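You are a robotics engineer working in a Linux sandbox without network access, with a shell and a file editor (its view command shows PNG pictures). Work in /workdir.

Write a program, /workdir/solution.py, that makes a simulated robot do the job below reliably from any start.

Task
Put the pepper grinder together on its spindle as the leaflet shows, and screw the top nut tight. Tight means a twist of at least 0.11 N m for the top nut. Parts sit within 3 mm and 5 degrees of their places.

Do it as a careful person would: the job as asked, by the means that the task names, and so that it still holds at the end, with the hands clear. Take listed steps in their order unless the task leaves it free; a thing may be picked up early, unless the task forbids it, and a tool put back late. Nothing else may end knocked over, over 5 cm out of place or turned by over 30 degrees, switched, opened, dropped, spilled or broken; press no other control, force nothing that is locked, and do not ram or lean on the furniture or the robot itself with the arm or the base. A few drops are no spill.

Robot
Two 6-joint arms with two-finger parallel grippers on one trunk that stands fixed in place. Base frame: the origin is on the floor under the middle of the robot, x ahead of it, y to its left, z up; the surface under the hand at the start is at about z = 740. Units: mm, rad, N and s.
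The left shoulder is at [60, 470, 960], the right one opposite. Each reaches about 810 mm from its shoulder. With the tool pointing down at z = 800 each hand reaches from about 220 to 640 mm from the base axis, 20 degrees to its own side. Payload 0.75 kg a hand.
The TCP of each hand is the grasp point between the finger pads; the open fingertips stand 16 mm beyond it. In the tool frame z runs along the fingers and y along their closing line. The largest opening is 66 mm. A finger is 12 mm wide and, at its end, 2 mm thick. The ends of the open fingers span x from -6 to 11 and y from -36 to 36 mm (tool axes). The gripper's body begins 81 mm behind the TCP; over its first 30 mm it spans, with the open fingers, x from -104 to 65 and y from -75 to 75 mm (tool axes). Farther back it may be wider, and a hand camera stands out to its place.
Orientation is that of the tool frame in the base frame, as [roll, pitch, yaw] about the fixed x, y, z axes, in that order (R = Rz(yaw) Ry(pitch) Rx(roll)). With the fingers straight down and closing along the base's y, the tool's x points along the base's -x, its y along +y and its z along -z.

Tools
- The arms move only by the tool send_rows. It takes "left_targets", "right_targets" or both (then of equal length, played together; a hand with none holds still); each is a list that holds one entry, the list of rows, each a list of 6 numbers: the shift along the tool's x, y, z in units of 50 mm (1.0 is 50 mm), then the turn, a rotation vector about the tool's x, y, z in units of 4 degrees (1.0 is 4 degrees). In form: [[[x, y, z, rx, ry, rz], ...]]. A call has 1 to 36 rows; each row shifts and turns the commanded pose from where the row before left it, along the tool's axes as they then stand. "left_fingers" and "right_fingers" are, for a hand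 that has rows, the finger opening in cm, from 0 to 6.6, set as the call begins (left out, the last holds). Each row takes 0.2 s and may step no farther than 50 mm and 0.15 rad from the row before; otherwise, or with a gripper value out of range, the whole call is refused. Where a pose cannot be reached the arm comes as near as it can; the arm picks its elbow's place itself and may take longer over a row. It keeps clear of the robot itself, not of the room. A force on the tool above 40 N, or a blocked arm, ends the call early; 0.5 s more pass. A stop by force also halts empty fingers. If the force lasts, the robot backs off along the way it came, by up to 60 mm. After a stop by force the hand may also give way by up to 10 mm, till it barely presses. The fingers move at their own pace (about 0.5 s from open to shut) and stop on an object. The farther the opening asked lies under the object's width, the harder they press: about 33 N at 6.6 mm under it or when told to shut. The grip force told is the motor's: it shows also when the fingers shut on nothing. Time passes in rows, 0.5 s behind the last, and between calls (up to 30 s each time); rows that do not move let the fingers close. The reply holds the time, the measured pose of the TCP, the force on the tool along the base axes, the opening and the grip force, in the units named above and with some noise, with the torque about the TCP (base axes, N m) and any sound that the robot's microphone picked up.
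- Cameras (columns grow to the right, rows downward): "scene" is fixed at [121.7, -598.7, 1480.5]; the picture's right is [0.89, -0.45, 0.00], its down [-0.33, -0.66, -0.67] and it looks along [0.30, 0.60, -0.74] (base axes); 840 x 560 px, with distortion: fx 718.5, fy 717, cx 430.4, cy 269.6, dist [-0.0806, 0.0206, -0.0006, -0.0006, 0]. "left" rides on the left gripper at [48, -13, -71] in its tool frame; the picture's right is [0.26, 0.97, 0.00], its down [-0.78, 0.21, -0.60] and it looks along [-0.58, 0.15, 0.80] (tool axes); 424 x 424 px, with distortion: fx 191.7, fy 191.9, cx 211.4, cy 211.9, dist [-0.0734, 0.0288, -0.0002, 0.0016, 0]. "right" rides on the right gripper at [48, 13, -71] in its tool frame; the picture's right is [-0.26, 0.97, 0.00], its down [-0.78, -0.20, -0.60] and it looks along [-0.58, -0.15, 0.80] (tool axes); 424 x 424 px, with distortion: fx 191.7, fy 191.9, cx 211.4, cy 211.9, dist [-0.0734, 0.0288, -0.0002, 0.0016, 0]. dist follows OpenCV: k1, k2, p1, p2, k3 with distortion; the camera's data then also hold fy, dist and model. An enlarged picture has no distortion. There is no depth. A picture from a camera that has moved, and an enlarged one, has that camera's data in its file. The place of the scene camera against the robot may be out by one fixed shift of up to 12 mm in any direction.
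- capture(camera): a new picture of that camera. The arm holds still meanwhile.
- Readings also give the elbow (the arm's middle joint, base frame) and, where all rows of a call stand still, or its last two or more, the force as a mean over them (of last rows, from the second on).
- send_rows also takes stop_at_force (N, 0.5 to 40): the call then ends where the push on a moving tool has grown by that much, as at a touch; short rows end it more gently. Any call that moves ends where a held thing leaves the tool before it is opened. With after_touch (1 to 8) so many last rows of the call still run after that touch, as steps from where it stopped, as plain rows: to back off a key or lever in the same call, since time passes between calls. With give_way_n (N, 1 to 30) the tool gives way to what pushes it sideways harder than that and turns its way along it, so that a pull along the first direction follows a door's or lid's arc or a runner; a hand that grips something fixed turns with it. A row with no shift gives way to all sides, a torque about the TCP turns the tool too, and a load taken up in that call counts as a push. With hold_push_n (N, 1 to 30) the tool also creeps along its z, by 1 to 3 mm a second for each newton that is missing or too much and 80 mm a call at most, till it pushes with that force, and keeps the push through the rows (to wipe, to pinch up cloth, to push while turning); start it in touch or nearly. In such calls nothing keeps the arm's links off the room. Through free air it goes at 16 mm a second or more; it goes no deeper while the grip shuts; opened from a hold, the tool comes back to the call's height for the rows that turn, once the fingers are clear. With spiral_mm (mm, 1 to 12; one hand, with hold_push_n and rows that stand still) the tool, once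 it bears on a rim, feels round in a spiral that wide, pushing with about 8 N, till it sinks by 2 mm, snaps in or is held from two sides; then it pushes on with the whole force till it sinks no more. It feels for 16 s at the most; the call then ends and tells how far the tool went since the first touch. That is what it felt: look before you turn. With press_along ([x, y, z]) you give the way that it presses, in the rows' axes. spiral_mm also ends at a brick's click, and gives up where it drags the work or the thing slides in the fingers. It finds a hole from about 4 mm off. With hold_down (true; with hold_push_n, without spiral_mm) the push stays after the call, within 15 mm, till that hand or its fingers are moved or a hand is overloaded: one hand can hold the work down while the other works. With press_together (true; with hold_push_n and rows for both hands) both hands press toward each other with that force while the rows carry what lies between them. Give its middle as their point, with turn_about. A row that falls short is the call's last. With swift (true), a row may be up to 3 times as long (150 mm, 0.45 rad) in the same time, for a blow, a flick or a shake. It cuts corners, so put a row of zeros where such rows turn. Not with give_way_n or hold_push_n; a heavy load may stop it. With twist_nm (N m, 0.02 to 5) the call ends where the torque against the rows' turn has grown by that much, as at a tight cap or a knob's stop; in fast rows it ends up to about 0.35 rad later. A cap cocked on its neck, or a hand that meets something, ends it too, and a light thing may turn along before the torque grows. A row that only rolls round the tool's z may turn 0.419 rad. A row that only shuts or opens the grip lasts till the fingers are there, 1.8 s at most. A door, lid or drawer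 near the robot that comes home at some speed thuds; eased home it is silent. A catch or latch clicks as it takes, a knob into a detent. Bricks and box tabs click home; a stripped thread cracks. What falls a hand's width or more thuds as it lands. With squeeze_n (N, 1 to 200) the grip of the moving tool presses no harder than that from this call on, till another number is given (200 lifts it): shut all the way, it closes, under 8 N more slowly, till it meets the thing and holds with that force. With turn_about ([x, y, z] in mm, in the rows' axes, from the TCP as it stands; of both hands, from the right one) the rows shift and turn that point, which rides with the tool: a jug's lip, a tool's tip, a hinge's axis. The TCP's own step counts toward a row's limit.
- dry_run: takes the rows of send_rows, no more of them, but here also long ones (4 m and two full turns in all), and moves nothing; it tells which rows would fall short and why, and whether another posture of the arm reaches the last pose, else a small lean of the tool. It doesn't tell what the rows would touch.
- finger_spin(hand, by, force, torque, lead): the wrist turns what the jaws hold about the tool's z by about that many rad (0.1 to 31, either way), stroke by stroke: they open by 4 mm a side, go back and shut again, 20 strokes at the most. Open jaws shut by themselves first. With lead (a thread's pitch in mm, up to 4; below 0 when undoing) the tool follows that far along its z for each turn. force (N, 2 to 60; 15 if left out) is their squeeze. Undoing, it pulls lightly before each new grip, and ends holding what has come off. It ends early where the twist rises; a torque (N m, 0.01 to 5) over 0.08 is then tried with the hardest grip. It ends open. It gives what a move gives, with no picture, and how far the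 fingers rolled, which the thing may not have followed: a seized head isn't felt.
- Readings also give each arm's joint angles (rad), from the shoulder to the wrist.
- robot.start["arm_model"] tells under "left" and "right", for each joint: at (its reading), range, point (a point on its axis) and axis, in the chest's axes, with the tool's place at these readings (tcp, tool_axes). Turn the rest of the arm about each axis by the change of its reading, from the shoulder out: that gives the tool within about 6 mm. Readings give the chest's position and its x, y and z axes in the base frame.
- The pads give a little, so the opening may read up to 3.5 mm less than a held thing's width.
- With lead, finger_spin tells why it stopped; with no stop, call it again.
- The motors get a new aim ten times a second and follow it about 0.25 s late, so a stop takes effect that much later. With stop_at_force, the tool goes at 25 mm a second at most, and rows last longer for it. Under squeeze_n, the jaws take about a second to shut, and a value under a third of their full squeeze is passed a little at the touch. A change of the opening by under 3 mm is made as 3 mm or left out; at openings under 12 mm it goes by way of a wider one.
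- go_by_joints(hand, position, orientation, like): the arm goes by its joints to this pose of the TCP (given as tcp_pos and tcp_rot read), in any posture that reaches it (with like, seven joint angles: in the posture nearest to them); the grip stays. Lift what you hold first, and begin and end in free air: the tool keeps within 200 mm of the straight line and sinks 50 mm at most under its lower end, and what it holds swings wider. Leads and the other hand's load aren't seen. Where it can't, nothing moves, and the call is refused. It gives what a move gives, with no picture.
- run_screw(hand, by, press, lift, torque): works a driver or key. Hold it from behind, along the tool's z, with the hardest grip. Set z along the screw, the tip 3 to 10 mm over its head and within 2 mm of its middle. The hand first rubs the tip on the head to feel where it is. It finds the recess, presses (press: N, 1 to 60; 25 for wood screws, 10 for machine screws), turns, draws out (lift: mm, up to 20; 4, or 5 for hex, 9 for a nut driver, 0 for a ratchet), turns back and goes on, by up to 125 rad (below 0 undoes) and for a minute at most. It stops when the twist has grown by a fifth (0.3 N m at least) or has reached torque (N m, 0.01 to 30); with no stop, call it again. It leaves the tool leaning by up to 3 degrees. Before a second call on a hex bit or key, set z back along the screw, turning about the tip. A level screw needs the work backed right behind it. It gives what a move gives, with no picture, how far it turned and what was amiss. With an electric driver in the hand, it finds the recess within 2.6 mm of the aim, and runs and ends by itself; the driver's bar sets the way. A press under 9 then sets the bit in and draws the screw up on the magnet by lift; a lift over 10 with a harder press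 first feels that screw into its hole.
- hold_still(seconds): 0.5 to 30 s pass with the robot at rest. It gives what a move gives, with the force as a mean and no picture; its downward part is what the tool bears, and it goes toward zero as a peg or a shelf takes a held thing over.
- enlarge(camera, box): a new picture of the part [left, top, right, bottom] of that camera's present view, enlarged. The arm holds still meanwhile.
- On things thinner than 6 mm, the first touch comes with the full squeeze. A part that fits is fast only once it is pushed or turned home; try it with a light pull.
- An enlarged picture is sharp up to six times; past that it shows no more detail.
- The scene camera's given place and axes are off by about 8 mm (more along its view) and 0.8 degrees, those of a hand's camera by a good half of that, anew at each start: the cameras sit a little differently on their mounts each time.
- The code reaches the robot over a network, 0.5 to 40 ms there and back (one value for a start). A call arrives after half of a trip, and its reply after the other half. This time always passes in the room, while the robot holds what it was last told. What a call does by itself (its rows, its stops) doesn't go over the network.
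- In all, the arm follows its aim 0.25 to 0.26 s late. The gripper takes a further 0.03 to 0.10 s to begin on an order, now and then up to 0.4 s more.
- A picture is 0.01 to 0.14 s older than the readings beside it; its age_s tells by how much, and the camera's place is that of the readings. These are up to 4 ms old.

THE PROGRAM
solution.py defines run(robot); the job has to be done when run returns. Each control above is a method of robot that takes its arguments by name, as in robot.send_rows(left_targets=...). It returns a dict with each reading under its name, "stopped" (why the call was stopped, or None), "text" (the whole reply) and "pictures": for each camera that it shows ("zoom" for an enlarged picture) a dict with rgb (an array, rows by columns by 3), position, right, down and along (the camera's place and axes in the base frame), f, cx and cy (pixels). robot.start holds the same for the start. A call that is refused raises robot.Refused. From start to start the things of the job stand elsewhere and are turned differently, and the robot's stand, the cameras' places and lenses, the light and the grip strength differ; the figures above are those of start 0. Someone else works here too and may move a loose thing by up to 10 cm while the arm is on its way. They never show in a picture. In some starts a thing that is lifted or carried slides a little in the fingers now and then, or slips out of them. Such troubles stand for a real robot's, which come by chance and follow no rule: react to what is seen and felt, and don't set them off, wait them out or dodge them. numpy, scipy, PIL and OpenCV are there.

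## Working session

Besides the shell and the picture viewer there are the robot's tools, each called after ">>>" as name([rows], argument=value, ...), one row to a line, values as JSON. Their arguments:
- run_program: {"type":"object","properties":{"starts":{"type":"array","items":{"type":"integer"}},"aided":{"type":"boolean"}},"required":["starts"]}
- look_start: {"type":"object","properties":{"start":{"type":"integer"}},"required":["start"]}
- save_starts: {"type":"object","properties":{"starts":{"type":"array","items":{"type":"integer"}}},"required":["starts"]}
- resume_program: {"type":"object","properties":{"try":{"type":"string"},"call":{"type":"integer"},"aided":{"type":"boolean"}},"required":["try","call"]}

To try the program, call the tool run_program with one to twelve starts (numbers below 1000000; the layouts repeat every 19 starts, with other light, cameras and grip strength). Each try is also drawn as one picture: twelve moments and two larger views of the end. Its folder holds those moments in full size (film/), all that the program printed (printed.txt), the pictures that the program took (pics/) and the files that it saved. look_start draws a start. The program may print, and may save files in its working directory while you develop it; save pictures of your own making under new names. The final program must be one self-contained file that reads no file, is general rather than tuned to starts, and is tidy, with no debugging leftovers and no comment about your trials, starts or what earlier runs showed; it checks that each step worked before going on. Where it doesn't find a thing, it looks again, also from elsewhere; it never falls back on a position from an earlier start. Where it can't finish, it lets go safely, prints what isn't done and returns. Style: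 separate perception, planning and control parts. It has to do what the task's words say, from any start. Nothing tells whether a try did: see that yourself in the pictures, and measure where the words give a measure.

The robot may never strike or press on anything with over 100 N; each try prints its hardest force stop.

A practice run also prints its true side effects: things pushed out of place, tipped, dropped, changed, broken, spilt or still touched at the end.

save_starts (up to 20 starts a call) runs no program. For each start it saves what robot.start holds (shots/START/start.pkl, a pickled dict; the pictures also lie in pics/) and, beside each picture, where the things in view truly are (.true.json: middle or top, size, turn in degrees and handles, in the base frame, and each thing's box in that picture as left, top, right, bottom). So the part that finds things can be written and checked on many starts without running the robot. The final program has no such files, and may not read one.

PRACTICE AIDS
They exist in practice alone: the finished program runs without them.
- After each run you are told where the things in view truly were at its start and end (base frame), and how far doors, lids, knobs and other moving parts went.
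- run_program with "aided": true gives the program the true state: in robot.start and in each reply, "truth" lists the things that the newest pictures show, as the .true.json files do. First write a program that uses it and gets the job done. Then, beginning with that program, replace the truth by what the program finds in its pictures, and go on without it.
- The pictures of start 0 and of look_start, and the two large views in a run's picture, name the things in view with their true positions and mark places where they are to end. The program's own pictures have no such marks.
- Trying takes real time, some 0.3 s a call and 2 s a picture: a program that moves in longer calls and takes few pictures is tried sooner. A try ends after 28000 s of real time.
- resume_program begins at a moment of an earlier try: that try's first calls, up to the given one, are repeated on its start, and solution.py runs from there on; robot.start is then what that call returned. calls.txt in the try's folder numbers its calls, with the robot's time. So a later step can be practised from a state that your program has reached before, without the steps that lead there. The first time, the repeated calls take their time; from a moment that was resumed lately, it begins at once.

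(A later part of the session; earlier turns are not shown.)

```bash
cd /workdir && sed -n 420,600p src/g_task.py && cat src/f_arm.py
```

```text
            bottom = arm.hold[:3, 3]
            if not arm.settle(over_tip(2), bottom, 16, 0.5 if is_snug(arm.part) else 2):
                return False
            self.measure_hold(arm, arm.view())
            if np.linalg.norm(arm.hold[:2, 3] - bottom[:2]) < 0.6:
                break
        for depth in np.arange(1, 22, 2.0):
            arm.straight(over_tip(-depth), 2)
            if tip[2] - arm.bottom[2] > 6 or arm.push > TOUCH:
                break
        self.check_grip(arm)
        return tip[2] - arm.bottom[2] > (2.5 if arm.part == "nut" else 6)

    def lower(self, arm, rotation, height, shift=0.0):
        """Follow the spindle down till the part's bottom is this high over the table. False if it meets something."""
        low = self.world.places["foot"][:3, 3] + shift + height * UP
        for _ in range(30):
            if arm.bottom[2] < low[2] + 1.5 or arm.push > TOUCH:
                break
            arm.correct(0.6)
            left = transform(arm.aim, arm.hold[:3, 3])[2] - low[2]
            arm.straight(upright_pose(arm.hold, rotation, low + max(left - 15, 0) * UP), 5)
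        return arm.bottom[2] < low[2] + 3

    def pass_ring(self, arm, rotation):
        """Steer the barrel, which has little room there, over the ring burr, and feel for the way if it lands on it."""
        world = self.world
        for _ in range(3):
            self.lower(arm, rotation, RING_TOP + 14, world.ring_shift)
            view = arm.view()
            self.measure_hold(arm, view)
            self.sight_grinder(view, [(SOLIDS["barrel"], view.tool @ arm.hold)], reach=18)
            world.places["foot"] = standing(world.places["foot"][:3, 3])
            shift = 0.85 * world.ring_shift
            over_ring = upright_pose(arm.hold, rotation, world.places["foot"][:3, 3] + shift + (RING_TOP + 4) * UP)
            arm.settle(over_ring, arm.hold[:3, 3], 16, 0.6)
            if self.lower(arm, rotation, RING_TOP - 8, shift):
                self.lower(arm, rotation, self.planner.stop_height(arm.side, "barrel", arm.hold))
                return
            arm.bear_down(FEELING_PUSH, spiral_mm=4)
            arm.ease_off()
            self.measure_hold(arm, arm.view())
            if arm.bottom[2] < TABLE_Z + RING_TOP - 7:
                return
            self.lift(arm, RING_TOP + 25)
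        raise Setback("the barrel did not go over the ring burr")

    def lift(self, arm, height):
        """Draw the held part up the spindle till its bottom is at this height over the table."""
        for _ in range(12):
            left = TABLE_Z + height - arm.bottom[2]
            if left < 3:
                break
            arm.straight(shifted(arm.aim, min(left, 20) * UP), 6)
            arm.correct(0.6)

    def lift_off(self, arm):
        """Draw the held part off the spindle, if it is on it."""
        if "foot" in self.world.places and off_axis(arm.tool @ arm.hold, self.world.places["foot"]) < BARREL_PLAY:
            self.lift(arm, SPINDLE_TOP + 10)

    # ---- the nut

    def tighten(self):
        """Run the nut down with one hand, stroke by stroke, while the other holds the barrel."""
        turning, steadying = self.planner.tightening(self.world.places["foot"])
        arm, holder = self.use(turning.side), self.arms[steadying.side]
        self.go(arm, shifted(turning.tool, hover_height("nut") * UP), open_width("nut"))
        gaps = [self.sight_nut(arm.view(), LOOSE_GAP / 2, 6)[1]]
        try:
            self.steady(holder, steadying.tool)
            tight = False
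            for _ in range(14):
                place, gap = self.sight_nut(arm.view(), gaps[-1], 3)
                self.tight = tight and gap < SEATED_GAP
                if self.tight:
                    return
                gaps.append(gap)
                self.take(arm, "nut", place, turn_onto(arm.tool[:3, 2], -UP) @ arm.tool[:3, :3])
                stalled = len(gaps) > 3 and gaps[-3] - gap < 0.6
                tight = self.stroke(arm, gap, gap > ENGAGED_GAP or (stalled and gap > SEATED_GAP))
                self.let_go(arm, 32)
                arm.roll_to(-ROLL_SPAN, 0.41)
            raise Failure("the top nut did not come tight")
        finally:
            self.withdraw(holder)

    def sight_nut(self, view, gap, reach):
        """The nut's place on the spindle, and how far it is over its seat."""
        world, nut = self.world, SOLIDS["nut"]
        if not self.sight_grinder(view, [(nut, shifted(world.seat("nut"), gap * UP))]):
            world.forget("foot")
            raise Setback("the grinder is not where it was")
        fit = view.locate(nut, shifted(world.seat("nut"), gap * UP), reach, depth=reach / 2)
        if fit.score < MIN_FIT:
            world.stack.remove("nut")
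            raise Setback("the top nut is not seen on the spindle")
        return fit.place, fit.place[2, 3] - world.seat("nut")[2, 3]

    def steady(self, holder, tool):
        """Grip the barrel from the side."""
        holder.travel(self.planner.swing(holder.side, holder.aim, backed_off(tool)), FULL_OPENING)
        holder.correct(1.0)
        fit = holder.view().locate(GRINDER, self.world.places["foot"], 10, depth=5.0, tilt=0.03)
        if fit.score < MIN_FIT:
            raise Setback("the other hand does not see the barrel")
        goal = steady_poses(fit.place, turn_onto(UP, fit.place[:3, 2]) @ tool[:3, :3])
        for stop in (backed_off(goal), goal):
            holder.straight(stop, 10)
            holder.correct(1.0)
        if holder.settle(goal, STEADY_PAD, 10, 1.0):
            holder.fingers(0)
        if not grips(holder.opening, "barrel", STEADY_HEIGHT - PARTS["barrel"].seat):
            raise Setback("the other hand did not get hold of the barrel")

    def withdraw(self, holder):
        holder.fingers(FULL_OPENING)
        holder.straight(backed_off(holder.aim), 15)
        holder.travel(self.planner.swing(holder.side, holder.aim, station(holder.side, *PARKING)))

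    def stroke(self, arm, gap, pushing):
        """Turn the held nut as far as the wrist goes. True if it has come tight."""
        if pushing:
            arm.bear_down(START_PUSH)
            arm.roll_to(ROLL_SPAN, 0.3, hold_push_n=START_PUSH, twist_nm=TIGHT_TWIST)
            arm.ease_off()
            return False
        twists = [0.0]
        while arm.roll < ROLL_SPAN - 0.05:
            if not arm.roll_to(min(arm.roll + (0.3 if gap < SEATED_GAP else 1.8), ROLL_SPAN), 0.2):
                return False
            twists.append(arm.twist)
            if np.mean(twists[-2:]) > TIGHT_TWIST:
                return True
        return False


def grips(opening, name, height=None):
    """Whether shut fingers at this opening have the part between them; the pads give a little."""
    solid = SOLIDS[name]
    width = grip_width(name) if height is None else 2 * solid.r[np.abs(solid.z - height) < 15].max()
    return -4.8 < opening - width < 3


def on_wrist_axis(hold, leeway=1.0):
    return np.hypot(*hold[:2, 3]) < 1.6 * leeway and np.hypot(*hold[:2, 2]) < 0.05 * leeway


def between_pads(name, hold):
    """A part's pose in the tool frame once the pads have centred it and set it square to them."""
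    grip = grip_point(name, hold) * [1, 0, 1]
    rotation = turn_onto(hold[:3, 2], unit(hold[:3, 2] * [1, 0, 1])) @ hold[:3, :3]
    return pose(rotation, grip - PARTS[name].grip * rotation[:, 2])


def run(robot):
    job = Job(robot)
    try:
        job.run()
    except Exception as error:  # whatever has ended the work, the hands still have to let go
        print(f"Stopped: {error!r}")
    job.finish()
    undone = ", ".join(job.undone())
    print(f"Not done: {undone}" if undone else "The grinder is together and its top nut is tight.")


# ======================================================================================
# Control
# ======================================================================================

ROW_SHIFT, ROW_TURN, MAX_ROWS = 50.0, np.radians(4), 36
MAX_TRIM = 0.07
TOUCH, BLOCKED = 9.0, 16.0


class Arm:
    """Moves one hand to true poses, making up for the joints' offsets, sag and friction."""

    def __init__(self, robot, side, model):
        self.robot, self.side, self.model = robot, side, model
        self.read(robot.start)
        self.take_stand()
        self.part, self.hold = None, None

    def read(self, reply):
        self.reply = reply
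        self.reading = shifted(reported_pose(reply, self.side), self.model.reading_offset)
        self.angles = self.model.kinematics.angles(self.reading)
        self.opening = reply[self.side + "_opening"]
        self.push = reply[self.side + "_contact_force"][2]
        self.twist = -self.reading[:3, 2] @ reply[self.side + "_torque"]

    @property
    def tool(self):
        """Where the hand is."""
        return self.model.tool(self.angles)

    @property
    def aim(self):
        """Where the hand was last sent."""
        return self.model.tool(self.model.kinematics.angles(self.command) - self.trim)

    @property
    def load(self):
        """Points round what the hand holds, in the tool frame."""
        return transform(self.hold, SOLIDS[self.part].shell()) if self.part else np.zeros((0, 3))

    @property
    def bottom(self):
        """Where the middle of the held part's bottom is."""
        return transform(self.tool, self.hold[:3, 3])

    def view(self):
        view = View(self.robot, self.side, self.model, self.opening)
        self.angles = view.angles
        return view

    def follow(self, tools, width=None, **options):
        """Pass through these poses, one to a row. False if the robot stopped on the way."""
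        commands = [self.command]
        for command in self.model.kinematics.tool(self.model.motor_angles(np.array(tools)) + self.trim):
            step = inverse(commands[-1]) @ command
            count = int(max(np.linalg.norm(step[:3, 3]) / 48, np.linalg.norm(turn_vector(step[:3, :3])) / 0.145)) + 1
            commands.extend(between(commands[-1], command, np.arange(1, count + 1) / count))
        return self.send(inverse(np.array(commands[:-1])) @ np.array(commands[1:]), width, **options)

    def send(self, steps, width=None, **options):
        """Make these steps, each in the tool's axes. False if the robot stopped on the way."""
        shifts, turns = steps[:, :3, 3], turn_vector(steps[:, :3, :3])
        rows = np.c_[shifts / ROW_SHIFT, turns / ROW_TURN].tolist()
        if width is not None:
            options[self.side + "_fingers"] = width / 10
        for first in range(0, len(rows), MAX_ROWS):
            self.read(self.robot.send_rows(**{self.side + "_targets": [rows[first:first + MAX_ROWS]]}, **options))
            fell_short = "out of reach" in self.reply["text"]
            if fell_short:
                self.stay()
            if fell_short or self.reply["stopped"]:
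                self.take_stand()
                return False
        for step in pose(turn(turns), shifts):
            self.command = self.command @ step
        return True

    def take_stand(self):
        """Go on from where the hand stands, after the robot has changed its command by itself."""
        self.command, self.trim = self.reading, np.zeros(6)

    def stay(self):
        """Bring the robot's command back to where the hand is, after rows that it could not follow."""
        position, orientation, like = (self.reply[self.side + key] for key in ("_tcp_pos", "_tcp_rot", "_joint angles"))
        with contextlib.suppress(self.robot.Refused):
            self.robot.go_by_joints(hand=self.side, position=position, orientation=orientation, like=like)

    @property
    def roll(self):
        """The angle to which the last joint was last sent."""
        return self.model.kinematics.angles(self.command)[5]

    def roll_to(self, angle, step, **options):
        """Turn the last joint alone."""
        swing = angle - self.roll
        count = int(abs(swing) / step) + 1
        return self.send(pose(turn(np.full((count, 1), swing / count) * UP)), **options)

    def bear_down(self, force, **options):
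        down = -self.reading[2, :3]
        self.send(pose(position=np.zeros((8, 3))), hold_push_n=force, press_along=down.tolist(), **options)

    def ease_off(self):
        """Take back a push until only the joints' friction is left of it."""
        self.take_stand()
        for _ in range(12):
            if self.push < 4:
                break
            self.straight(shifted(self.aim, np.clip(self.push / 4, 1.5, 5) * UP), 2)
        self.take_stand()

    def travel(self, tools, width=None):
        """Follow a route and come to rest gently."""
        before = tools[-2] if len(tools) > 1 else self.aim
        self.trim = np.zeros(6)
        return self.follow([*tools[:-1], *between(before, tools[-1], [0.6, 0.9, 1.0])], width)

    def straight(self, goal, step, **options):
        start = self.aim
        count = int(np.linalg.norm(goal[:3, 3] - start[:3, 3]) / step) + 1
        return self.follow(between(start, goal, np.arange(1, count + 1) / count), **options)

    def fingers(self, width, **options):
        self.follow([self.aim] * 2, width, **options)

    def correct(self, gain):
        """Learn from how far the hand has come to rest off its aim."""
        self.trim = np.clip(self.trim + gain * (self.model.motor_angles(self.aim) - self.angles), -MAX_TRIM, MAX_TRIM)

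    def settle(self, goal, point, rise, tolerance, tries=8):
        """Come down on the goal until this point of the tool frame is there, each time making up for the last miss.

        Small corrections would stick in the joints' friction; a fresh approach repeats well.
        """
        for attempt in range(tries):
            if not self.follow([over(goal, share * rise) for share in (1, 1, 0.6, 0.25, 0)]):
                return False
            if self.push > BLOCKED:
                return False
            miss = transform(self.tool, point) - transform(goal, point)
            if np.hypot(*miss[:2]) < tolerance * (1 + attempt / tries) and abs(miss[2]) < 1.0 + attempt / tries:
                return True
            self.correct(1.0 if attempt == 0 else 0.6)
        return np.hypot(*miss[:2]) < 3 * tolerance
```

```bash
cd /workdir && cat src/e_plan.py
```

```text
# ======================================================================================
# Planning
# ======================================================================================

FULL_OPENING = 66.0
MAX_REACH = 598.0
TRUNK_FRONT, TRUNK_TOP, STAND_RADIUS = 176.0, 845.0, 110.0
ROLL_SPAN = 2.6
YAWS = np.radians(np.arange(-180, 180, 10))
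TILTS = np.radians([0, 10, 20, 30, 35])
RIGHTING_TILTS = np.radians([-48, -42, -35, -20, 0, 20, 35, 42, 48])
LAID_LEAN = np.radians(85)
ROUTE_HEIGHTS = (0, 810, 870, 910, 950, 1000, 1060)
SEARCH_HEIGHT = 960.0
MARGIN = 25.0  # the room kept on the way, where the hand trails its command
FAIR_ROOM, SCANT_ROOM = 7.0, 3.0  # the least room at a grip, as a rule and where nothing else helps
NEIGHBOURHOOD = 130.0  # things that are farther from a part are not in the way of gripping it
ROLLING = 70.0  # about how far a part goes when it is dropped

STEADY_TILT, STEADY_HEIGHT, STEADY_APPROACH = np.radians(75), 72.0, 65.0
STEADY_PAD = np.array([2.0, 0.0, 3.0])

Grasp = namedtuple("Grasp", "cost side tool")
Move = namedtuple("Move", "name spot grasp")
# A spot for putting a part down. regrip_costs tell for each heading how hard it is to stand it up if it lies there.
Spot = namedtuple("Spot", "position cost regrip_costs")


def box_points(*spans, step=10.0):
    """Points on the faces of a box."""
    axes = [np.linspace(low, high, int(np.ceil(abs(high - low) / step)) + 1) for low, high in spans]
    points = np.stack(np.meshgrid(*axes), -1).reshape(-1, 3)
    return points[(points[..., None] == np.array(spans)).any((1, 2))]


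def body_points(side):
    """The hand without its fingers, in the tool frame: rail, camera, bracket and wrist."""
    camera = -13 * SIDES[side]
    return np.vstack([box_points((-36, 16), (-75, 75), (-108, -81)),
                      box_points((16, 66), (camera - 11, camera + 11), (-92, -68)),
                      box_points((-106, -25), (-32, 32), (-152, -106), step=14),
                      box_points((-35, 35), (-35, 35), (-230, -108), step=18)])


def finger_points(opening):
    slices = []
    for z in np.arange(18.5, -82, -10):
        grown = min((18.5 - z) / 70, 1)
        slices.append(box_points((-5 - 30 * grown, 9 + 15 * grown), (0, 3 + 27 * grown), (z, z)))
    finger = np.vstack(slices) + [0, opening / 2, 0]
    return np.vstack([finger, finger * [1, -1, 1]])


def open_width(name):
    """The finger opening with which a part is approached and let go."""
    return min(FULL_OPENING, grip_width(name) + 20)


def grip_width(name):
    solid = SOLIDS[name]
    return 2 * solid.r[np.abs(solid.z - PARTS[name].grip) < 30].max()


def pad_point(name):
    """Where a part is held, in the tool frame: mid-pad, but the nut on the wrist's axis."""
    return np.array([0.0 if name == "nut" else 2.0, 0.0, PARTS[name].pad])


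def grip_point(name, place):
    return transform(place, PARTS[name].grip * UP)


def over(tools, height):
    """The poses this much higher, with the fingers moved in their own plane."""
    closing = tools[..., :3, 1]
    up = UP - closing * closing[..., 2:]
    return shifted(tools, np.asarray(height)[..., None] * up / up[..., 2:])


def grip_poses(name, place, rotations):
    """The tool's poses, so turned, that have the part between the pads and the fingertips no lower than it."""
    tools = pose(rotations, grip_point(name, place) - rotations @ pad_point(name))
    fingertips = (tools[..., 2, :3] @ FINGER_OUTLINE[1:3].T).min(-1) + tools[..., 2, 3]
    fingertips = fingertips - np.abs(tools[..., 2, 1]) * open_width(name) / 2
    lowest = transform(place, SOLIDS[name].shell())[:, 2].min()
    return over(tools, np.maximum(lowest + 0.5 - fingertips, 0))


def fallen_grips(name, place, tilt):
    """Sets of the hand's rotations, all so tilted, that take a fallen part in the same way.

    Round a part that lies, the hand may bank as far as its fingertips still reach past the part's axis.
    """
    if not lying(place):
        return [hand_turn(YAWS, tilt)]
    limit = np.arcsin(min((SOLIDS[name].radius - 3.5) / (open_width(name) / 2), 0.5))
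    banks = turn(np.linspace(-limit, limit, 5)[:, None] * unit(place[:3, 2] * [1, 1, 0]))
    return [banks @ hand_turn(heading_of(place) + flip, tilt) for flip in (0, np.pi)]


def planned_hold(name, tilt):
    """A part's pose in the tool frame when the hand takes it with this tilt."""
    return inverse(grip_poses(name, np.eye(4), hand_turn(0, tilt)))


def holding_pose(hold, rotation, place):
    """The tool's pose, turned about like this, that holds the part at this place."""
    rotation = turn_onto(rotation @ hold[:3, 2], place[:3, 2]) @ rotation
    return pose(rotation, place[:3, 3] - rotation @ hold[:3, 3])


def upright_pose(hold, rotation, bottom):
    return holding_pose(hold, rotation, pose(position=bottom))


def all_yaws(tool, spot):
    """A pose that is meant for the table's origin, brought to this spot and turned about it by each yaw."""
    return shifted(pose(turn(YAWS[:, None] * UP)) @ tool, spot - TABLE_Z * UP)


def resting_poses(name, hold, spot, lean=0.0):
    """The tool's poses, one for each yaw, that hold the part with this lean on the level of the spot."""
    tilt = np.arctan2(-hold[0, 2], -hold[2, 2])
    lean = np.copysign(lean, tilt)
    return all_yaws(holding_pose(hold, hand_turn(0, tilt - lean), resting(SOLIDS[name], lean)), spot)


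def safe_lean(name):
    """A lean from which a part that is let go drops onto its bottom and stays there."""
    solid = SOLIDS[name]
    return 0.6 * np.arctan2(solid.r[1], solid.height / 2)


def end_for_end(name, place):
    return place @ pose(turn([0, np.pi, 0]), SOLIDS[name].height * UP)


def cheapest(grasps):
    return min(grasps, key=lambda grasp: grasp.cost)


def hover_height(name):
    """How far over its grip the hand looks at a part."""
    return 40.0 if name == "foot" else max(40.0, SOLIDS[name].height - PARTS[name].grip + 35)


def captive_height(name):
    """How low a part's bottom must be over the table for the part to stay on the spindle when it is let go."""
    return SPINDLE_TOP - 8 - (0 if is_snug(name) else SOLIDS[name].height)


def steady_poses(foot, rotations):
    """The tool's poses, so turned, that have the waist of the fitted barrel between the pads."""
    return pose(rotations, transform(foot, STEADY_HEIGHT * UP) - rotations @ STEADY_PAD)


def backed_off(tools):
    return shifted(tools, -STEADY_APPROACH * tools[..., :3, 2])


def effort(strain, room):
    """The cost of working with this strain and this much room."""
    return strain ** 2 + 3 * np.maximum(1 - room / 28, 0) ** 2


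def hardship(strain, room):
    """The effort where there is no other way; it rises steeply at the limits instead of ruling a pose out."""
    return effort(strain, room) + 40 * np.maximum(strain - 0.85, 0) + np.maximum(10 - room, 0)


class Planner:
    """Chooses arms, grips, spots and routes that can be reached and keep clear of things."""

    def __init__(self, world):
        self.world, self.models = world, world.calibration.models
        self.bodies = {side: body_points(side) for side in SIDES}
        self.shunned = {side: [] for side in SIDES}
        self.least_room = FAIR_ROOM

    def shun(self, side, tool):
        """Prefer other poses from now on to those like this one, at which something went wrong."""
        self.shunned[side].append(tool)

    def strain(self, side, tools, easy_twist=1.0):
        """How hard these poses are for the arm: 0 is easy, above 1 is not to be tried."""
        model = self.models[side]
        kinematics, angles = model.kinematics, model.motor_angles(tools)
        reach = np.linalg.norm(kinematics.wrist(tools) - kinematics.shoulder, axis=-1)
        spare = np.minimum(angles - kinematics.limits[:, 0], kinematics.limits[:, 1] - angles).min(-1)
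        return np.max([(reach - MAX_REACH) / 50 + 1, (0.35 - spare) / 0.25, (0.6 - angles[..., 4]) / 0.35,
                       (np.abs(angles[..., 3]) - easy_twist) / 0.6, 0 * reach], 0)

    def posts(self, bodies):
        """Upright cylinders (x, y, radius, top) round these (solid, place)."""
        posts = []
        for solid, place in bodies:
            for piece in (BARE_FOOT, SPINDLE_END) if solid is SOLIDS["foot"] else (solid,):
                shell = transform(place, piece.shell(count=8))
                middle = (shell.min(0) + shell.max(0))[:2] / 2
                posts.append((*middle, np.linalg.norm(shell[:, :2] - middle, axis=1).max(), shell[:, 2].max()))
        return posts

    def room_to_trunk(self, side, tools, points):
        """How far the hand is, by the robot's own reckoning, from the trunk and the shoulders' stands."""
        model = self.models[side]
        commands = shifted(model.kinematics.tool(model.motor_angles(tools)), -model.reading_offset)
        x, y, z = np.moveaxis(placed(commands, points), -1, 0)
        shoulder = np.abs(model.kinematics.shoulder)
        stands = np.hypot(x - shoulder[0], np.abs(y) - shoulder[1]) - STAND_RADIUS
        return np.minimum(np.maximum(x - TRUNK_FRONT, z - TRUNK_TOP), np.maximum(stands, z - shoulder[2])).min(1)

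    def clearance(self, side, tools, opening, posts, load=np.zeros((0, 3))):
        """The least room that the hand, its load and the forearm have at each of these poses."""
        kinematics = self.models[side].kinematics
        own = np.vstack([self.bodies[side], load, finger_points(opening)])
        points = placed(tools, own)
        elbows, wrists = kinematics.links(kinematics.angles(tools))[0], kinematics.wrist(tools)
        forearm = wrists[:, None] + np.linspace(0, 1, 12)[:, None] * (elbows - wrists)[:, None]
        room = points[:, :len(self.bodies[side]) + len(load), 2].min(1) - TABLE_Z
        room = np.minimum(room, self.room_to_trunk(side, tools, own[::3]))
        for cloud, thickness in ((points, 0), (forearm, 40)):
            x, y, z = np.moveaxis(cloud, -1, 0).astype(np.float32)
            recess = np.maximum(np.minimum(0.3 * (z - TABLE_Z), 0.7 * (LEAFLET_TOP - z)), 0)
            gaps = np.maximum(self.world.wall + recess - x, z - LEAFLET_TOP)
            for post_x, post_y, radius, top in posts:
                gaps = np.minimum(gaps, np.maximum(np.hypot(x - post_x, y - post_y) - radius, z - top))
            room = np.minimum(room, gaps.min(1) - thickness)
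        return room

    def costs(self, side, tools, rises, opening, posts):
        """The cost of working at each pose and at these heights over it; infinite where that is not possible."""
        strain = np.max([self.strain(side, over(tools, rise)) for rise in rises], 0)
        room = np.where(strain <= 1, np.inf, 0)
        for rise in {min(rises), max(rises)}:
            able = room > self.least_room
            if able.any():
                room[able] = np.minimum(room[able], self.clearance(side, over(tools[able], rise), opening, posts))
        strain = strain + 0.1 * np.abs(self.models[side].motor_angles(tools)[:, 5])
        costs = np.where(room > self.least_room, effort(strain, room), np.inf)
        for tool in self.shunned[side]:
            near = np.linalg.norm(tools[:, :3, 3] - tool[:3, 3], axis=1) < 90
            costs += 2 * (near & (np.linalg.norm(tools[:, :3, :3] - tool[:3, :3], axis=(1, 2)) < 0.55))
        return costs

    def best(self, side, tools, rises, name, bodies):
        """The best of these poses for holding a part. The smaller that is, the less sure a banked grip is."""
        costs = self.costs(side, tools, rises, open_width(name), self.posts(bodies))
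        costs += (60 * tools[:, 2, 1] / SOLIDS[name].radius) ** 2
        return Grasp(costs.min(), side, tools[costs.argmin()])

    def on_table(self, side, name, hold, place, bodies):
        """The best pose of the hand that holds a part, so held, upright at this place."""
        return self.best(side, resting_poses(name, hold, place[:3, 3]), (0, hover_height(name)), name, bodies)

    def on_spindle(self, side, name, hold, foot, bodies):
        """The best pose of the hand that holds a part, so held, on the spindle's tip."""
        low = self.stop_height(side, name, hold) - SPINDLE_TOP
        tools = resting_poses(name, hold, foot[:3, 3] + SPINDLE_TOP * UP)
        return self.best(side, tools, (low, low / 2, 20), name, bodies)

    def stop_height(self, side, name, hold):
        """How high a part's bottom is over the table when the hand can follow it no farther down the spindle."""
        body = transform(inverse(hold), self.bodies[side])
        overhead = body[np.hypot(body[:, 0], body[:, 1]) < 13, 2].min(initial=np.inf)
        return max(PARTS[name].seat + 2.0, SPINDLE_TOP + 6 - overhead)

    def fitting(self, name, place, foot, bodies):
        """The best grasp of a part at this place with which it can go onto the spindle in its turn."""
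        earlier = list(PARTS)[:list(PARTS).index(name)] if off_axis(place, foot) > BARREL_PLAY else ["foot"]
        grinder, grasps = [(SOLIDS[each], shifted(foot, PARTS[each].seat * UP)) for each in earlier], []
        for side, tilt in itertools.product(SIDES, TILTS[:1] if name == "nut" else TILTS):
            hold = planned_hold(name, tilt)
            grasp = self.on_table(side, name, hold, place, bodies + grinder)
            onward = self.on_spindle(side, name, hold, foot, bodies).cost if np.isfinite(grasp.cost) else 0
            grasps.append(grasp._replace(cost=grasp.cost + onward + abs(np.degrees(tilt) - PARTS[name].tilt) / 30))
        return cheapest(grasps)

    def carrying(self, name, spot):
        """The best grasp of a part with which it can be stood on this spot."""
        grasps, bodies = [], self.world.bodies(name)
        for side, tilt in itertools.product(SIDES, TILTS):
            hold = planned_hold(name, tilt)
            grasp = self.on_table(side, name, hold, self.world.places[name], bodies)
            onward = self.on_table(side, name, hold, spot, bodies).cost if np.isfinite(grasp.cost) else 0
            grasps.append(grasp._replace(cost=grasp.cost + onward))
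        return cheapest(grasps)

    def steadying(self, side, foot):
        """The best grasp of the fitted barrel from the hand's own side."""
        tools = steady_poses(foot, hand_turn(-SIDES[side] * np.radians(np.arange(70, 140, 5)), STEADY_TILT))
        costs = np.max([hardship(self.strain(side, each, 1.8), self.clearance(side, each, FULL_OPENING, []))
                        for each in (tools, backed_off(tools))], 0)
        return Grasp(costs.min(), side, tools[costs.argmin()])

    def turning(self, side, foot):
        """The grasp of the nut on the spindle at the start of a stroke."""
        waist = np.arctan2(*(foot[:3, 3] - self.models[side].kinematics.shoulder)[1::-1])
        rotations = hand_turn(waist + ROLL_SPAN * np.linspace(1, -1, 9), 0)
        tools = grip_poses("nut", shifted(foot, PARTS["nut"].seat * UP), rotations)
        strain = self.strain(side, shifted(tools, hover_height("nut") * UP))
        return Grasp(hardship(strain, self.clearance(side, tools, open_width("nut"), [])).max(), side, tools[0])
< truncated lines 304-332 >
...dex, name in enumerate(names):
            bodies = self.world.bodies("foot", *self.world.stack, *names[:index + 1])
            cost = self.fitting(name, self.world.places[name], foot, bodies).cost
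            if np.isinf(cost):
                hold = planned_hold(name, np.radians(PARTS[name].tilt))
                cost = 5 + min(100, *(self.on_spindle(side, name, hold, foot, bodies).cost for side in SIDES))
            total += cost
        return total

    def next_grasp(self, name, place):
        """The best grasp of a part at this place with which it can be fitted now."""
        world = self.world
        return self.fitting(name, place, world.places["foot"], world.bodies(name, "foot", *world.stack))

    def move(self, name, spots, limit=np.inf):
        """The move of a part to that one of the spots which is best to go on from; None if all cost over the limit."""
        best = None
        for spot in spots:
            grasp = self.carrying(name, spot)
            if grasp.cost < limit:
                cost = grasp.cost + (self.job_cost(spot) if name == "foot" else self.next_grasp(name, spot).cost)
                if cost < limit:
                    limit, best = cost, Move(name, spot, grasp)
        return best

    def placing_foot(self):
        """The move of the foot to a better spot for the job; None if it stands well enough."""
        return self.move("foot", self.free_spots("foot", 12), self.job_cost(self.world.places["foot"]) - 4)

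    def relaying(self, name):
        """The move of a part to a spot from which it can be fitted; None if there is none."""
        return self.move(name, self.free_spots(name, 14))

    def making_room(self, name):
        """The move of the neighbour that is most in the way of a part; None if none can be moved."""
        world, here = self.world, self.world.places[name]
        gaps = {other: off_axis(place, here) - SOLIDS[other].height / 3 for other, place in world.places.items()
                if world.movable(other) and upright(place) and BARREL_PLAY < off_axis(place, here) < NEIGHBOURHOOD}
        moves = (self.move(other, [spot for spot in self.free_spots(other, 20) if off_axis(spot, here) > NEIGHBOURHOOD])
                 for other in sorted(gaps, key=gaps.get))
        return next(filter(None, moves), None)

    def resting_spots(self, name, home):
        """Spots for a part, with costs that are low near its home and where it is good to go on from."""
        places = self.free_spots(name, 14) + [standing(home)] * bool(self.room_at(name, home[None]) > 5)
        can_plan, posts = name != "foot" and "foot" in self.world.places, self.posts(self.world.bodies(name))
        slants = grip_poses(name, resting(SOLIDS[name], np.pi / 2), hand_turn([0, np.pi], np.radians([-35, 35])))
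        spots = []
        for place in places:
            cost = off_axis(place, standing(home)) / 100 + (can_plan and min(self.next_grasp(name, place).cost, 5))
            regrips = [self.costs(side, all_yaws(tool, place[:3, 3]), (0, 40), open_width(name), posts)
                       for side in SIDES for tool in slants]
            spots.append(Spot(place[:3, 3], cost, np.min(regrips, 0).clip(max=10)))
        return spots

    def putting_down(self, side, name, hold, spots):
        """The best pose in which to let go of a part, so held, on one of the spots.

        It is stood up if the hand can lean that far; else it is laid down so that the next grip can stand it up.
        """
        posts, grasps = self.posts(self.world.bodies(name)), [Grasp(np.inf, side, None)]
        for (lean, extra), spot in itertools.product(((0.0, 0), (safe_lean(name), 2), (LAID_LEAN, 15)), spots):
            overhang = np.sin(lean) * SOLIDS[name].height / 2
            if cheapest(grasps).cost > spot.cost + extra and self.room_at(name, spot.position[None, :2]) > overhang:
                tools = resting_poses(name, hold, spot.position, lean)
                costs = self.costs(side, tools, (0, hover_height(name)), open_width(name), posts)
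                costs += spot.cost + extra + 4 * max(tools[0, 2, 2] + 0.65, 0)
                if lean == LAID_LEAN:
                    headings = [heading_of(tool @ hold) for tool in tools]
                    costs += np.interp(headings, YAWS, spot.regrip_costs, period=2 * np.pi)
                grasps.append(Grasp(costs.min(), side, tools[costs.argmin()]))
        return cheapest(grasps)

    def righting(self, name):
        """The best grasp of a fallen part for putting it down again, and its place as that grasp takes it."""
        found, bodies = self.world.places[name], self.world.bodies(name)
        spots, options = self.resting_spots(name, found[:2, 3]), [(Grasp(np.inf, None, None), found)]
        places = [found, end_for_end(name, found)] if name in REVERSIBLE else [found]
        for side, place, tilt in itertools.product(SIDES, places, RIGHTING_TILTS):
            for rotations in fallen_grips(name, place, tilt):
                grasp = self.best(side, grip_poses(name, place, rotations), (0, hover_height(name)), name, bodies)
                if np.isfinite(grasp.cost):
                    onward = self.putting_down(side, name, inverse(grasp.tool) @ place, spots)
                    options.append((grasp._replace(cost=grasp.cost + onward.cost), place))
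        return min(options, key=lambda option: option[0].cost)

    def lookouts(self, side, spot):
        """Poses, high over everything, from which the hand's camera sees this spot and what is round it."""
        yaws = np.radians(np.arange(-180, 180, 20))
        positions = [*spot, SEARCH_HEIGHT] - 60 * np.c_[np.cos(yaws), np.sin(yaws), np.zeros_like(yaws)]
        tools = pose(hand_turn(yaws, np.radians(15)), positions)
        costs, chosen = self.costs(side, tools, (0,), FULL_OPENING, []), []
        while np.isfinite(costs.min()) and len(chosen) < 3:
            chosen.append(tools[costs.argmin()])
            costs[np.cos(yaws - yaws[costs.argmin()]) > 0.6] = np.inf
        return chosen

    def tip_look(self, side, name, hold, tool, eyes):
        """A pose near this one, in which the held part is on the tip, from which the camera sees the tip past it.

        It is well aside from the eyes that have looked before, or if there are none, from a good second look.
        """
        model, solid = self.models[side], SOLIDS[name]
        tip = transform(tool, hold[:3, 3])
        end = tip + np.array([(x, y, z) for x in (-5, 5) for y in (-5, 5) for z in (4, -15)])
        sideways, fingers = tool[:3, 1], finger_shadow(model.mount, grip_width(name), 0.04)
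        shifts = np.array([up * UP + across * sideways + out * np.cross(sideways, UP) for up in (22, 30, 40, 55)
                           for across in (-40, -25, -12, 0, 12, 25, 40) for out in (-40, -20, 0, 15, 30, 45)])
        tools = shifted(tool, shifts)
        able = self.clearance(side, tools, grip_width(name), self.posts(self.world.bodies())) > 10
        for index in np.flatnonzero(able):
            camera, part = tools[index] @ model.mount, inverse(tools[index] @ hold)
            seen = transform(inverse(camera), end)
            able[index] = not (fingers(seen).any() or (np.abs(seen[:, :2]) > 1.05 * seen[:, 2:]).any()
                               or solid.hides(transform(part, end), transform(part, camera[:3, 3])).any())
        if not able.any():
            raise Setback("the spindle's tip cannot be seen past it")
        tools = tools[able]
        costs = np.linalg.norm(shifts[able], axis=1) / 500 + 2 * np.maximum(self.strain(side, tools) - 1, 0)
        sights = unit((tools @ model.mount)[:, :3, 3] - tip)
        asides = np.minimum(angle_between(sights[:, None], np.array(eyes) - tip if eyes else sights), 0.45)
        merit = asides.min(1) - 1.2 * costs if eyes else (asides - 1.2 * costs).max(1) - costs
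        return tools[merit.argmax()]

    def heading(self, side, tool):
        """The hand's yaw, counted the way round that the wrist can turn."""
        waist = self.models[side].kinematics.angles(tool)[0]
        return waist + (np.arctan2(-tool[0, 1], tool[1, 1]) - waist + np.pi) % (2 * np.pi) - np.pi

    def leg(self, side, start, end, step):
        """Poses about step apart from start to end, drawn in where they lie beyond the arm's reach."""
        kinematics = self.models[side].kinematics
        swing = self.heading(side, end) - self.heading(side, start)
        turning = abs(swing) + angle_between(start[:3, 2], turn(-swing * UP) @ end[:3, 2])
        count = int(np.ceil(max(np.linalg.norm(end[:3, 3] - start[:3, 3]) / step, turning / 0.12, 1e-3)))
        shares = np.arange(1, count + 1) / count
        tools = between(start, pose(turn(-swing * UP) @ end[:3, :3], end[:3, 3]), shares)
        tools[:, :3, :3] = turn(shares[:, None] * swing * UP) @ tools[:, :3, :3]
        out = kinematics.wrist(tools) - kinematics.shoulder
        level = np.linalg.norm(out[:, :2], axis=1)
        excess = np.maximum(level - np.sqrt(MAX_REACH ** 2 - out[:, 2] ** 2), 0)
        return shifted(tools, -excess[:, None] * unit(out * [1, 1, 0]))

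    def swing(self, side, start, end):
        """Poses on the way on which all joints turn evenly from start to end."""
        kinematics = self.models[side].kinematics
        first, last = kinematics.angles(start), kinematics.angles(end)
        return kinematics.tool(np.linspace(first, last, int(np.abs(last - first).max() / 0.08) + 2)[1:])

    def raised(self, tool, height, retreat):
        """The pose at no less than this height and, if it is near the leaflets, drawn back from them by retreat."""
        return shifted(tool, [-retreat * (tool[0, 3] > self.world.wall - 120), 0, max(height - tool[2, 3], 0)])

    def way_up(self, side, start, height, opening, load):
        """The way straight up to this height, or else a slanting one if that keeps clearer of the leaflets."""
        posts = self.posts(self.world.bodies())
        ways = [self.leg(side, start, self.raised(start, height, retreat), 20) for retreat in (0, 50)]
        here, *rooms = (self.clearance(side, tools, opening, posts, load).min() for tools in (start[None], *ways))
        return ways[int(rooms[0] < min(here - 5, rooms[1], 5))]

    def over_posts(self, tools, points, posts):
        """These poses, each raised as far as it and its neighbours must be for the points to pass over the posts."""
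        x, y, z = np.moveaxis(placed(tools, points), -1, 0).astype(np.float32)
        lifts = np.maximum(TABLE_Z + MARGIN - z.min(1), 0)
        for post_x, post_y, radius, top in posts:
            over = (x - post_x) ** 2 + (y - post_y) ** 2 < (radius + MARGIN) ** 2
            lifts = np.maximum(lifts, (over * (top + MARGIN - z)).max(1))
        heights = np.pad(tools[:, 2, 3] + lifts, 1, "edge")
        heights = np.max([heights[:-2], heights[1:-1], heights[2:]], 0)
        return shifted(tools, (heights - tools[:, 2, 3])[:, None] * UP)

    def exposure(self, points):
        """How likely a part that is dropped at each of these points is to roll out of reach."""
        return np.exp(-self.world.inset(points) / ROLLING)

    def hazard(self, tools, load):
        """How bad it would be to lose the load on this way: the higher and the nearer to an edge, the worse."""
        shells = placed(tools, load)
        falls = np.maximum(shells[..., 2].min(1) - TABLE_Z - 30, 0)
        harms = 4 + falls * (0.2 + self.exposure(shells.mean(1)))
        return (harms[1:] + harms[:-1]) @ np.linalg.norm(np.diff(tools[:, :3, 3], axis=0), axis=1)

    def carrying_route(self, side, start, goal, opening, step, load):
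        """The clear way that keeps a load lowest and farthest from the table's edges."""
        posts, spots = self.posts(self.world.bodies()), self.world.grid(35)
        points = np.vstack([self.bodies[side], load, finger_points(opening)])[::3]
        ends = np.array([start, goal])
        detours = np.linalg.norm(spots[:, None] - ends[:, :2, 3], axis=2).sum(1) - off_axis(start, goal)
        rotation, ways = ends[ends[:, 2, 3].argmax(), :3, :3], []
        for spot in [*ends[:, :2, 3], *spots[detours < 140]]:
            before, after = (pose(rotation, [*spot, height]) for height in ends[:, 2, 3])
            halves = [np.vstack([a[None], self.leg(side, a, b, step)]) for a, b in ((start, before), (after, goal))]
            ways.append(np.vstack([ends[:1], *(self.over_posts(half, points, posts) for half in halves), ends[1:]]))
        for way in sorted(ways, key=lambda way: self.hazard(way, load))[:12]:
            tools = self.through(side, way, step)
            spare, _ = self.way_room(side, np.vstack([start[None], tools]), opening, load, MARGIN - 4)
            if spare > -1 and self.strain(side, tools).max() < 1.2:
                return tools
        return self.route(side, start, goal, opening, step, load)

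    def through(self, side, stations, step):
        """Poses about step apart from the first of these stations through the others."""
        legs = [self.leg(side, a, b, step) for a, b in zip(stations, stations[1:]) if not np.allclose(a, b, atol=0.02)]
        return np.vstack(legs) if legs else np.array(stations[-1:])

    def way_room(self, side, tools, opening, load, margin):
        """The least room on a way beyond what is wanted, and the least beyond what must not be missing.

        Wanted is the margin, but over the way's ends only the room that there is at these.
        """
        room = self.clearance(side, tools, opening, self.posts(self.world.bodies()), load)
        corners = placed(tools, np.array([[0, -75, -90], [0, 75, -90], [0, 0, 0]]))[..., :2]
        asides = np.linalg.norm(corners[:, None] - corners[[0, -1]], axis=-1).max(-1)
        wanted = np.minimum((room[[0, -1]] + 0.25 * asides).min(1), margin)
        return (room - wanted).min(), room.min() - min(room[0] - 5, 0)

    def route(self, side, start, goal, opening, step, load):
        """The lowest way from start to goal that keeps clear, or else the clearest one; None if all touch things."""
        options = [(-np.inf, None)]
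        for (back, retreat), height in itertools.product(((0, 0), (70, 0), (20, 50)), ROUTE_HEIGHTS):
            rise, fall = (self.raised(end, height, retreat) for end in (start, goal))
            across = self.leg(side, rise, fall, 10)
            halfway = shifted(across[len(across) // 2], [-back, 0, 0])
            tools = self.through(side, [start, rise, halfway, fall, goal], step)
            spare, least = self.way_room(side, np.vstack([start[None], tools]), opening, load, MARGIN)
            overstrain = 10 * max(self.strain(side, tools).max() - 1.4, 0)
            if least > overstrain:
                options.append((spare - overstrain, tools))
                if spare - overstrain > -1:
                    break
        return max(options, key=lambda option: option[0])[1]
```

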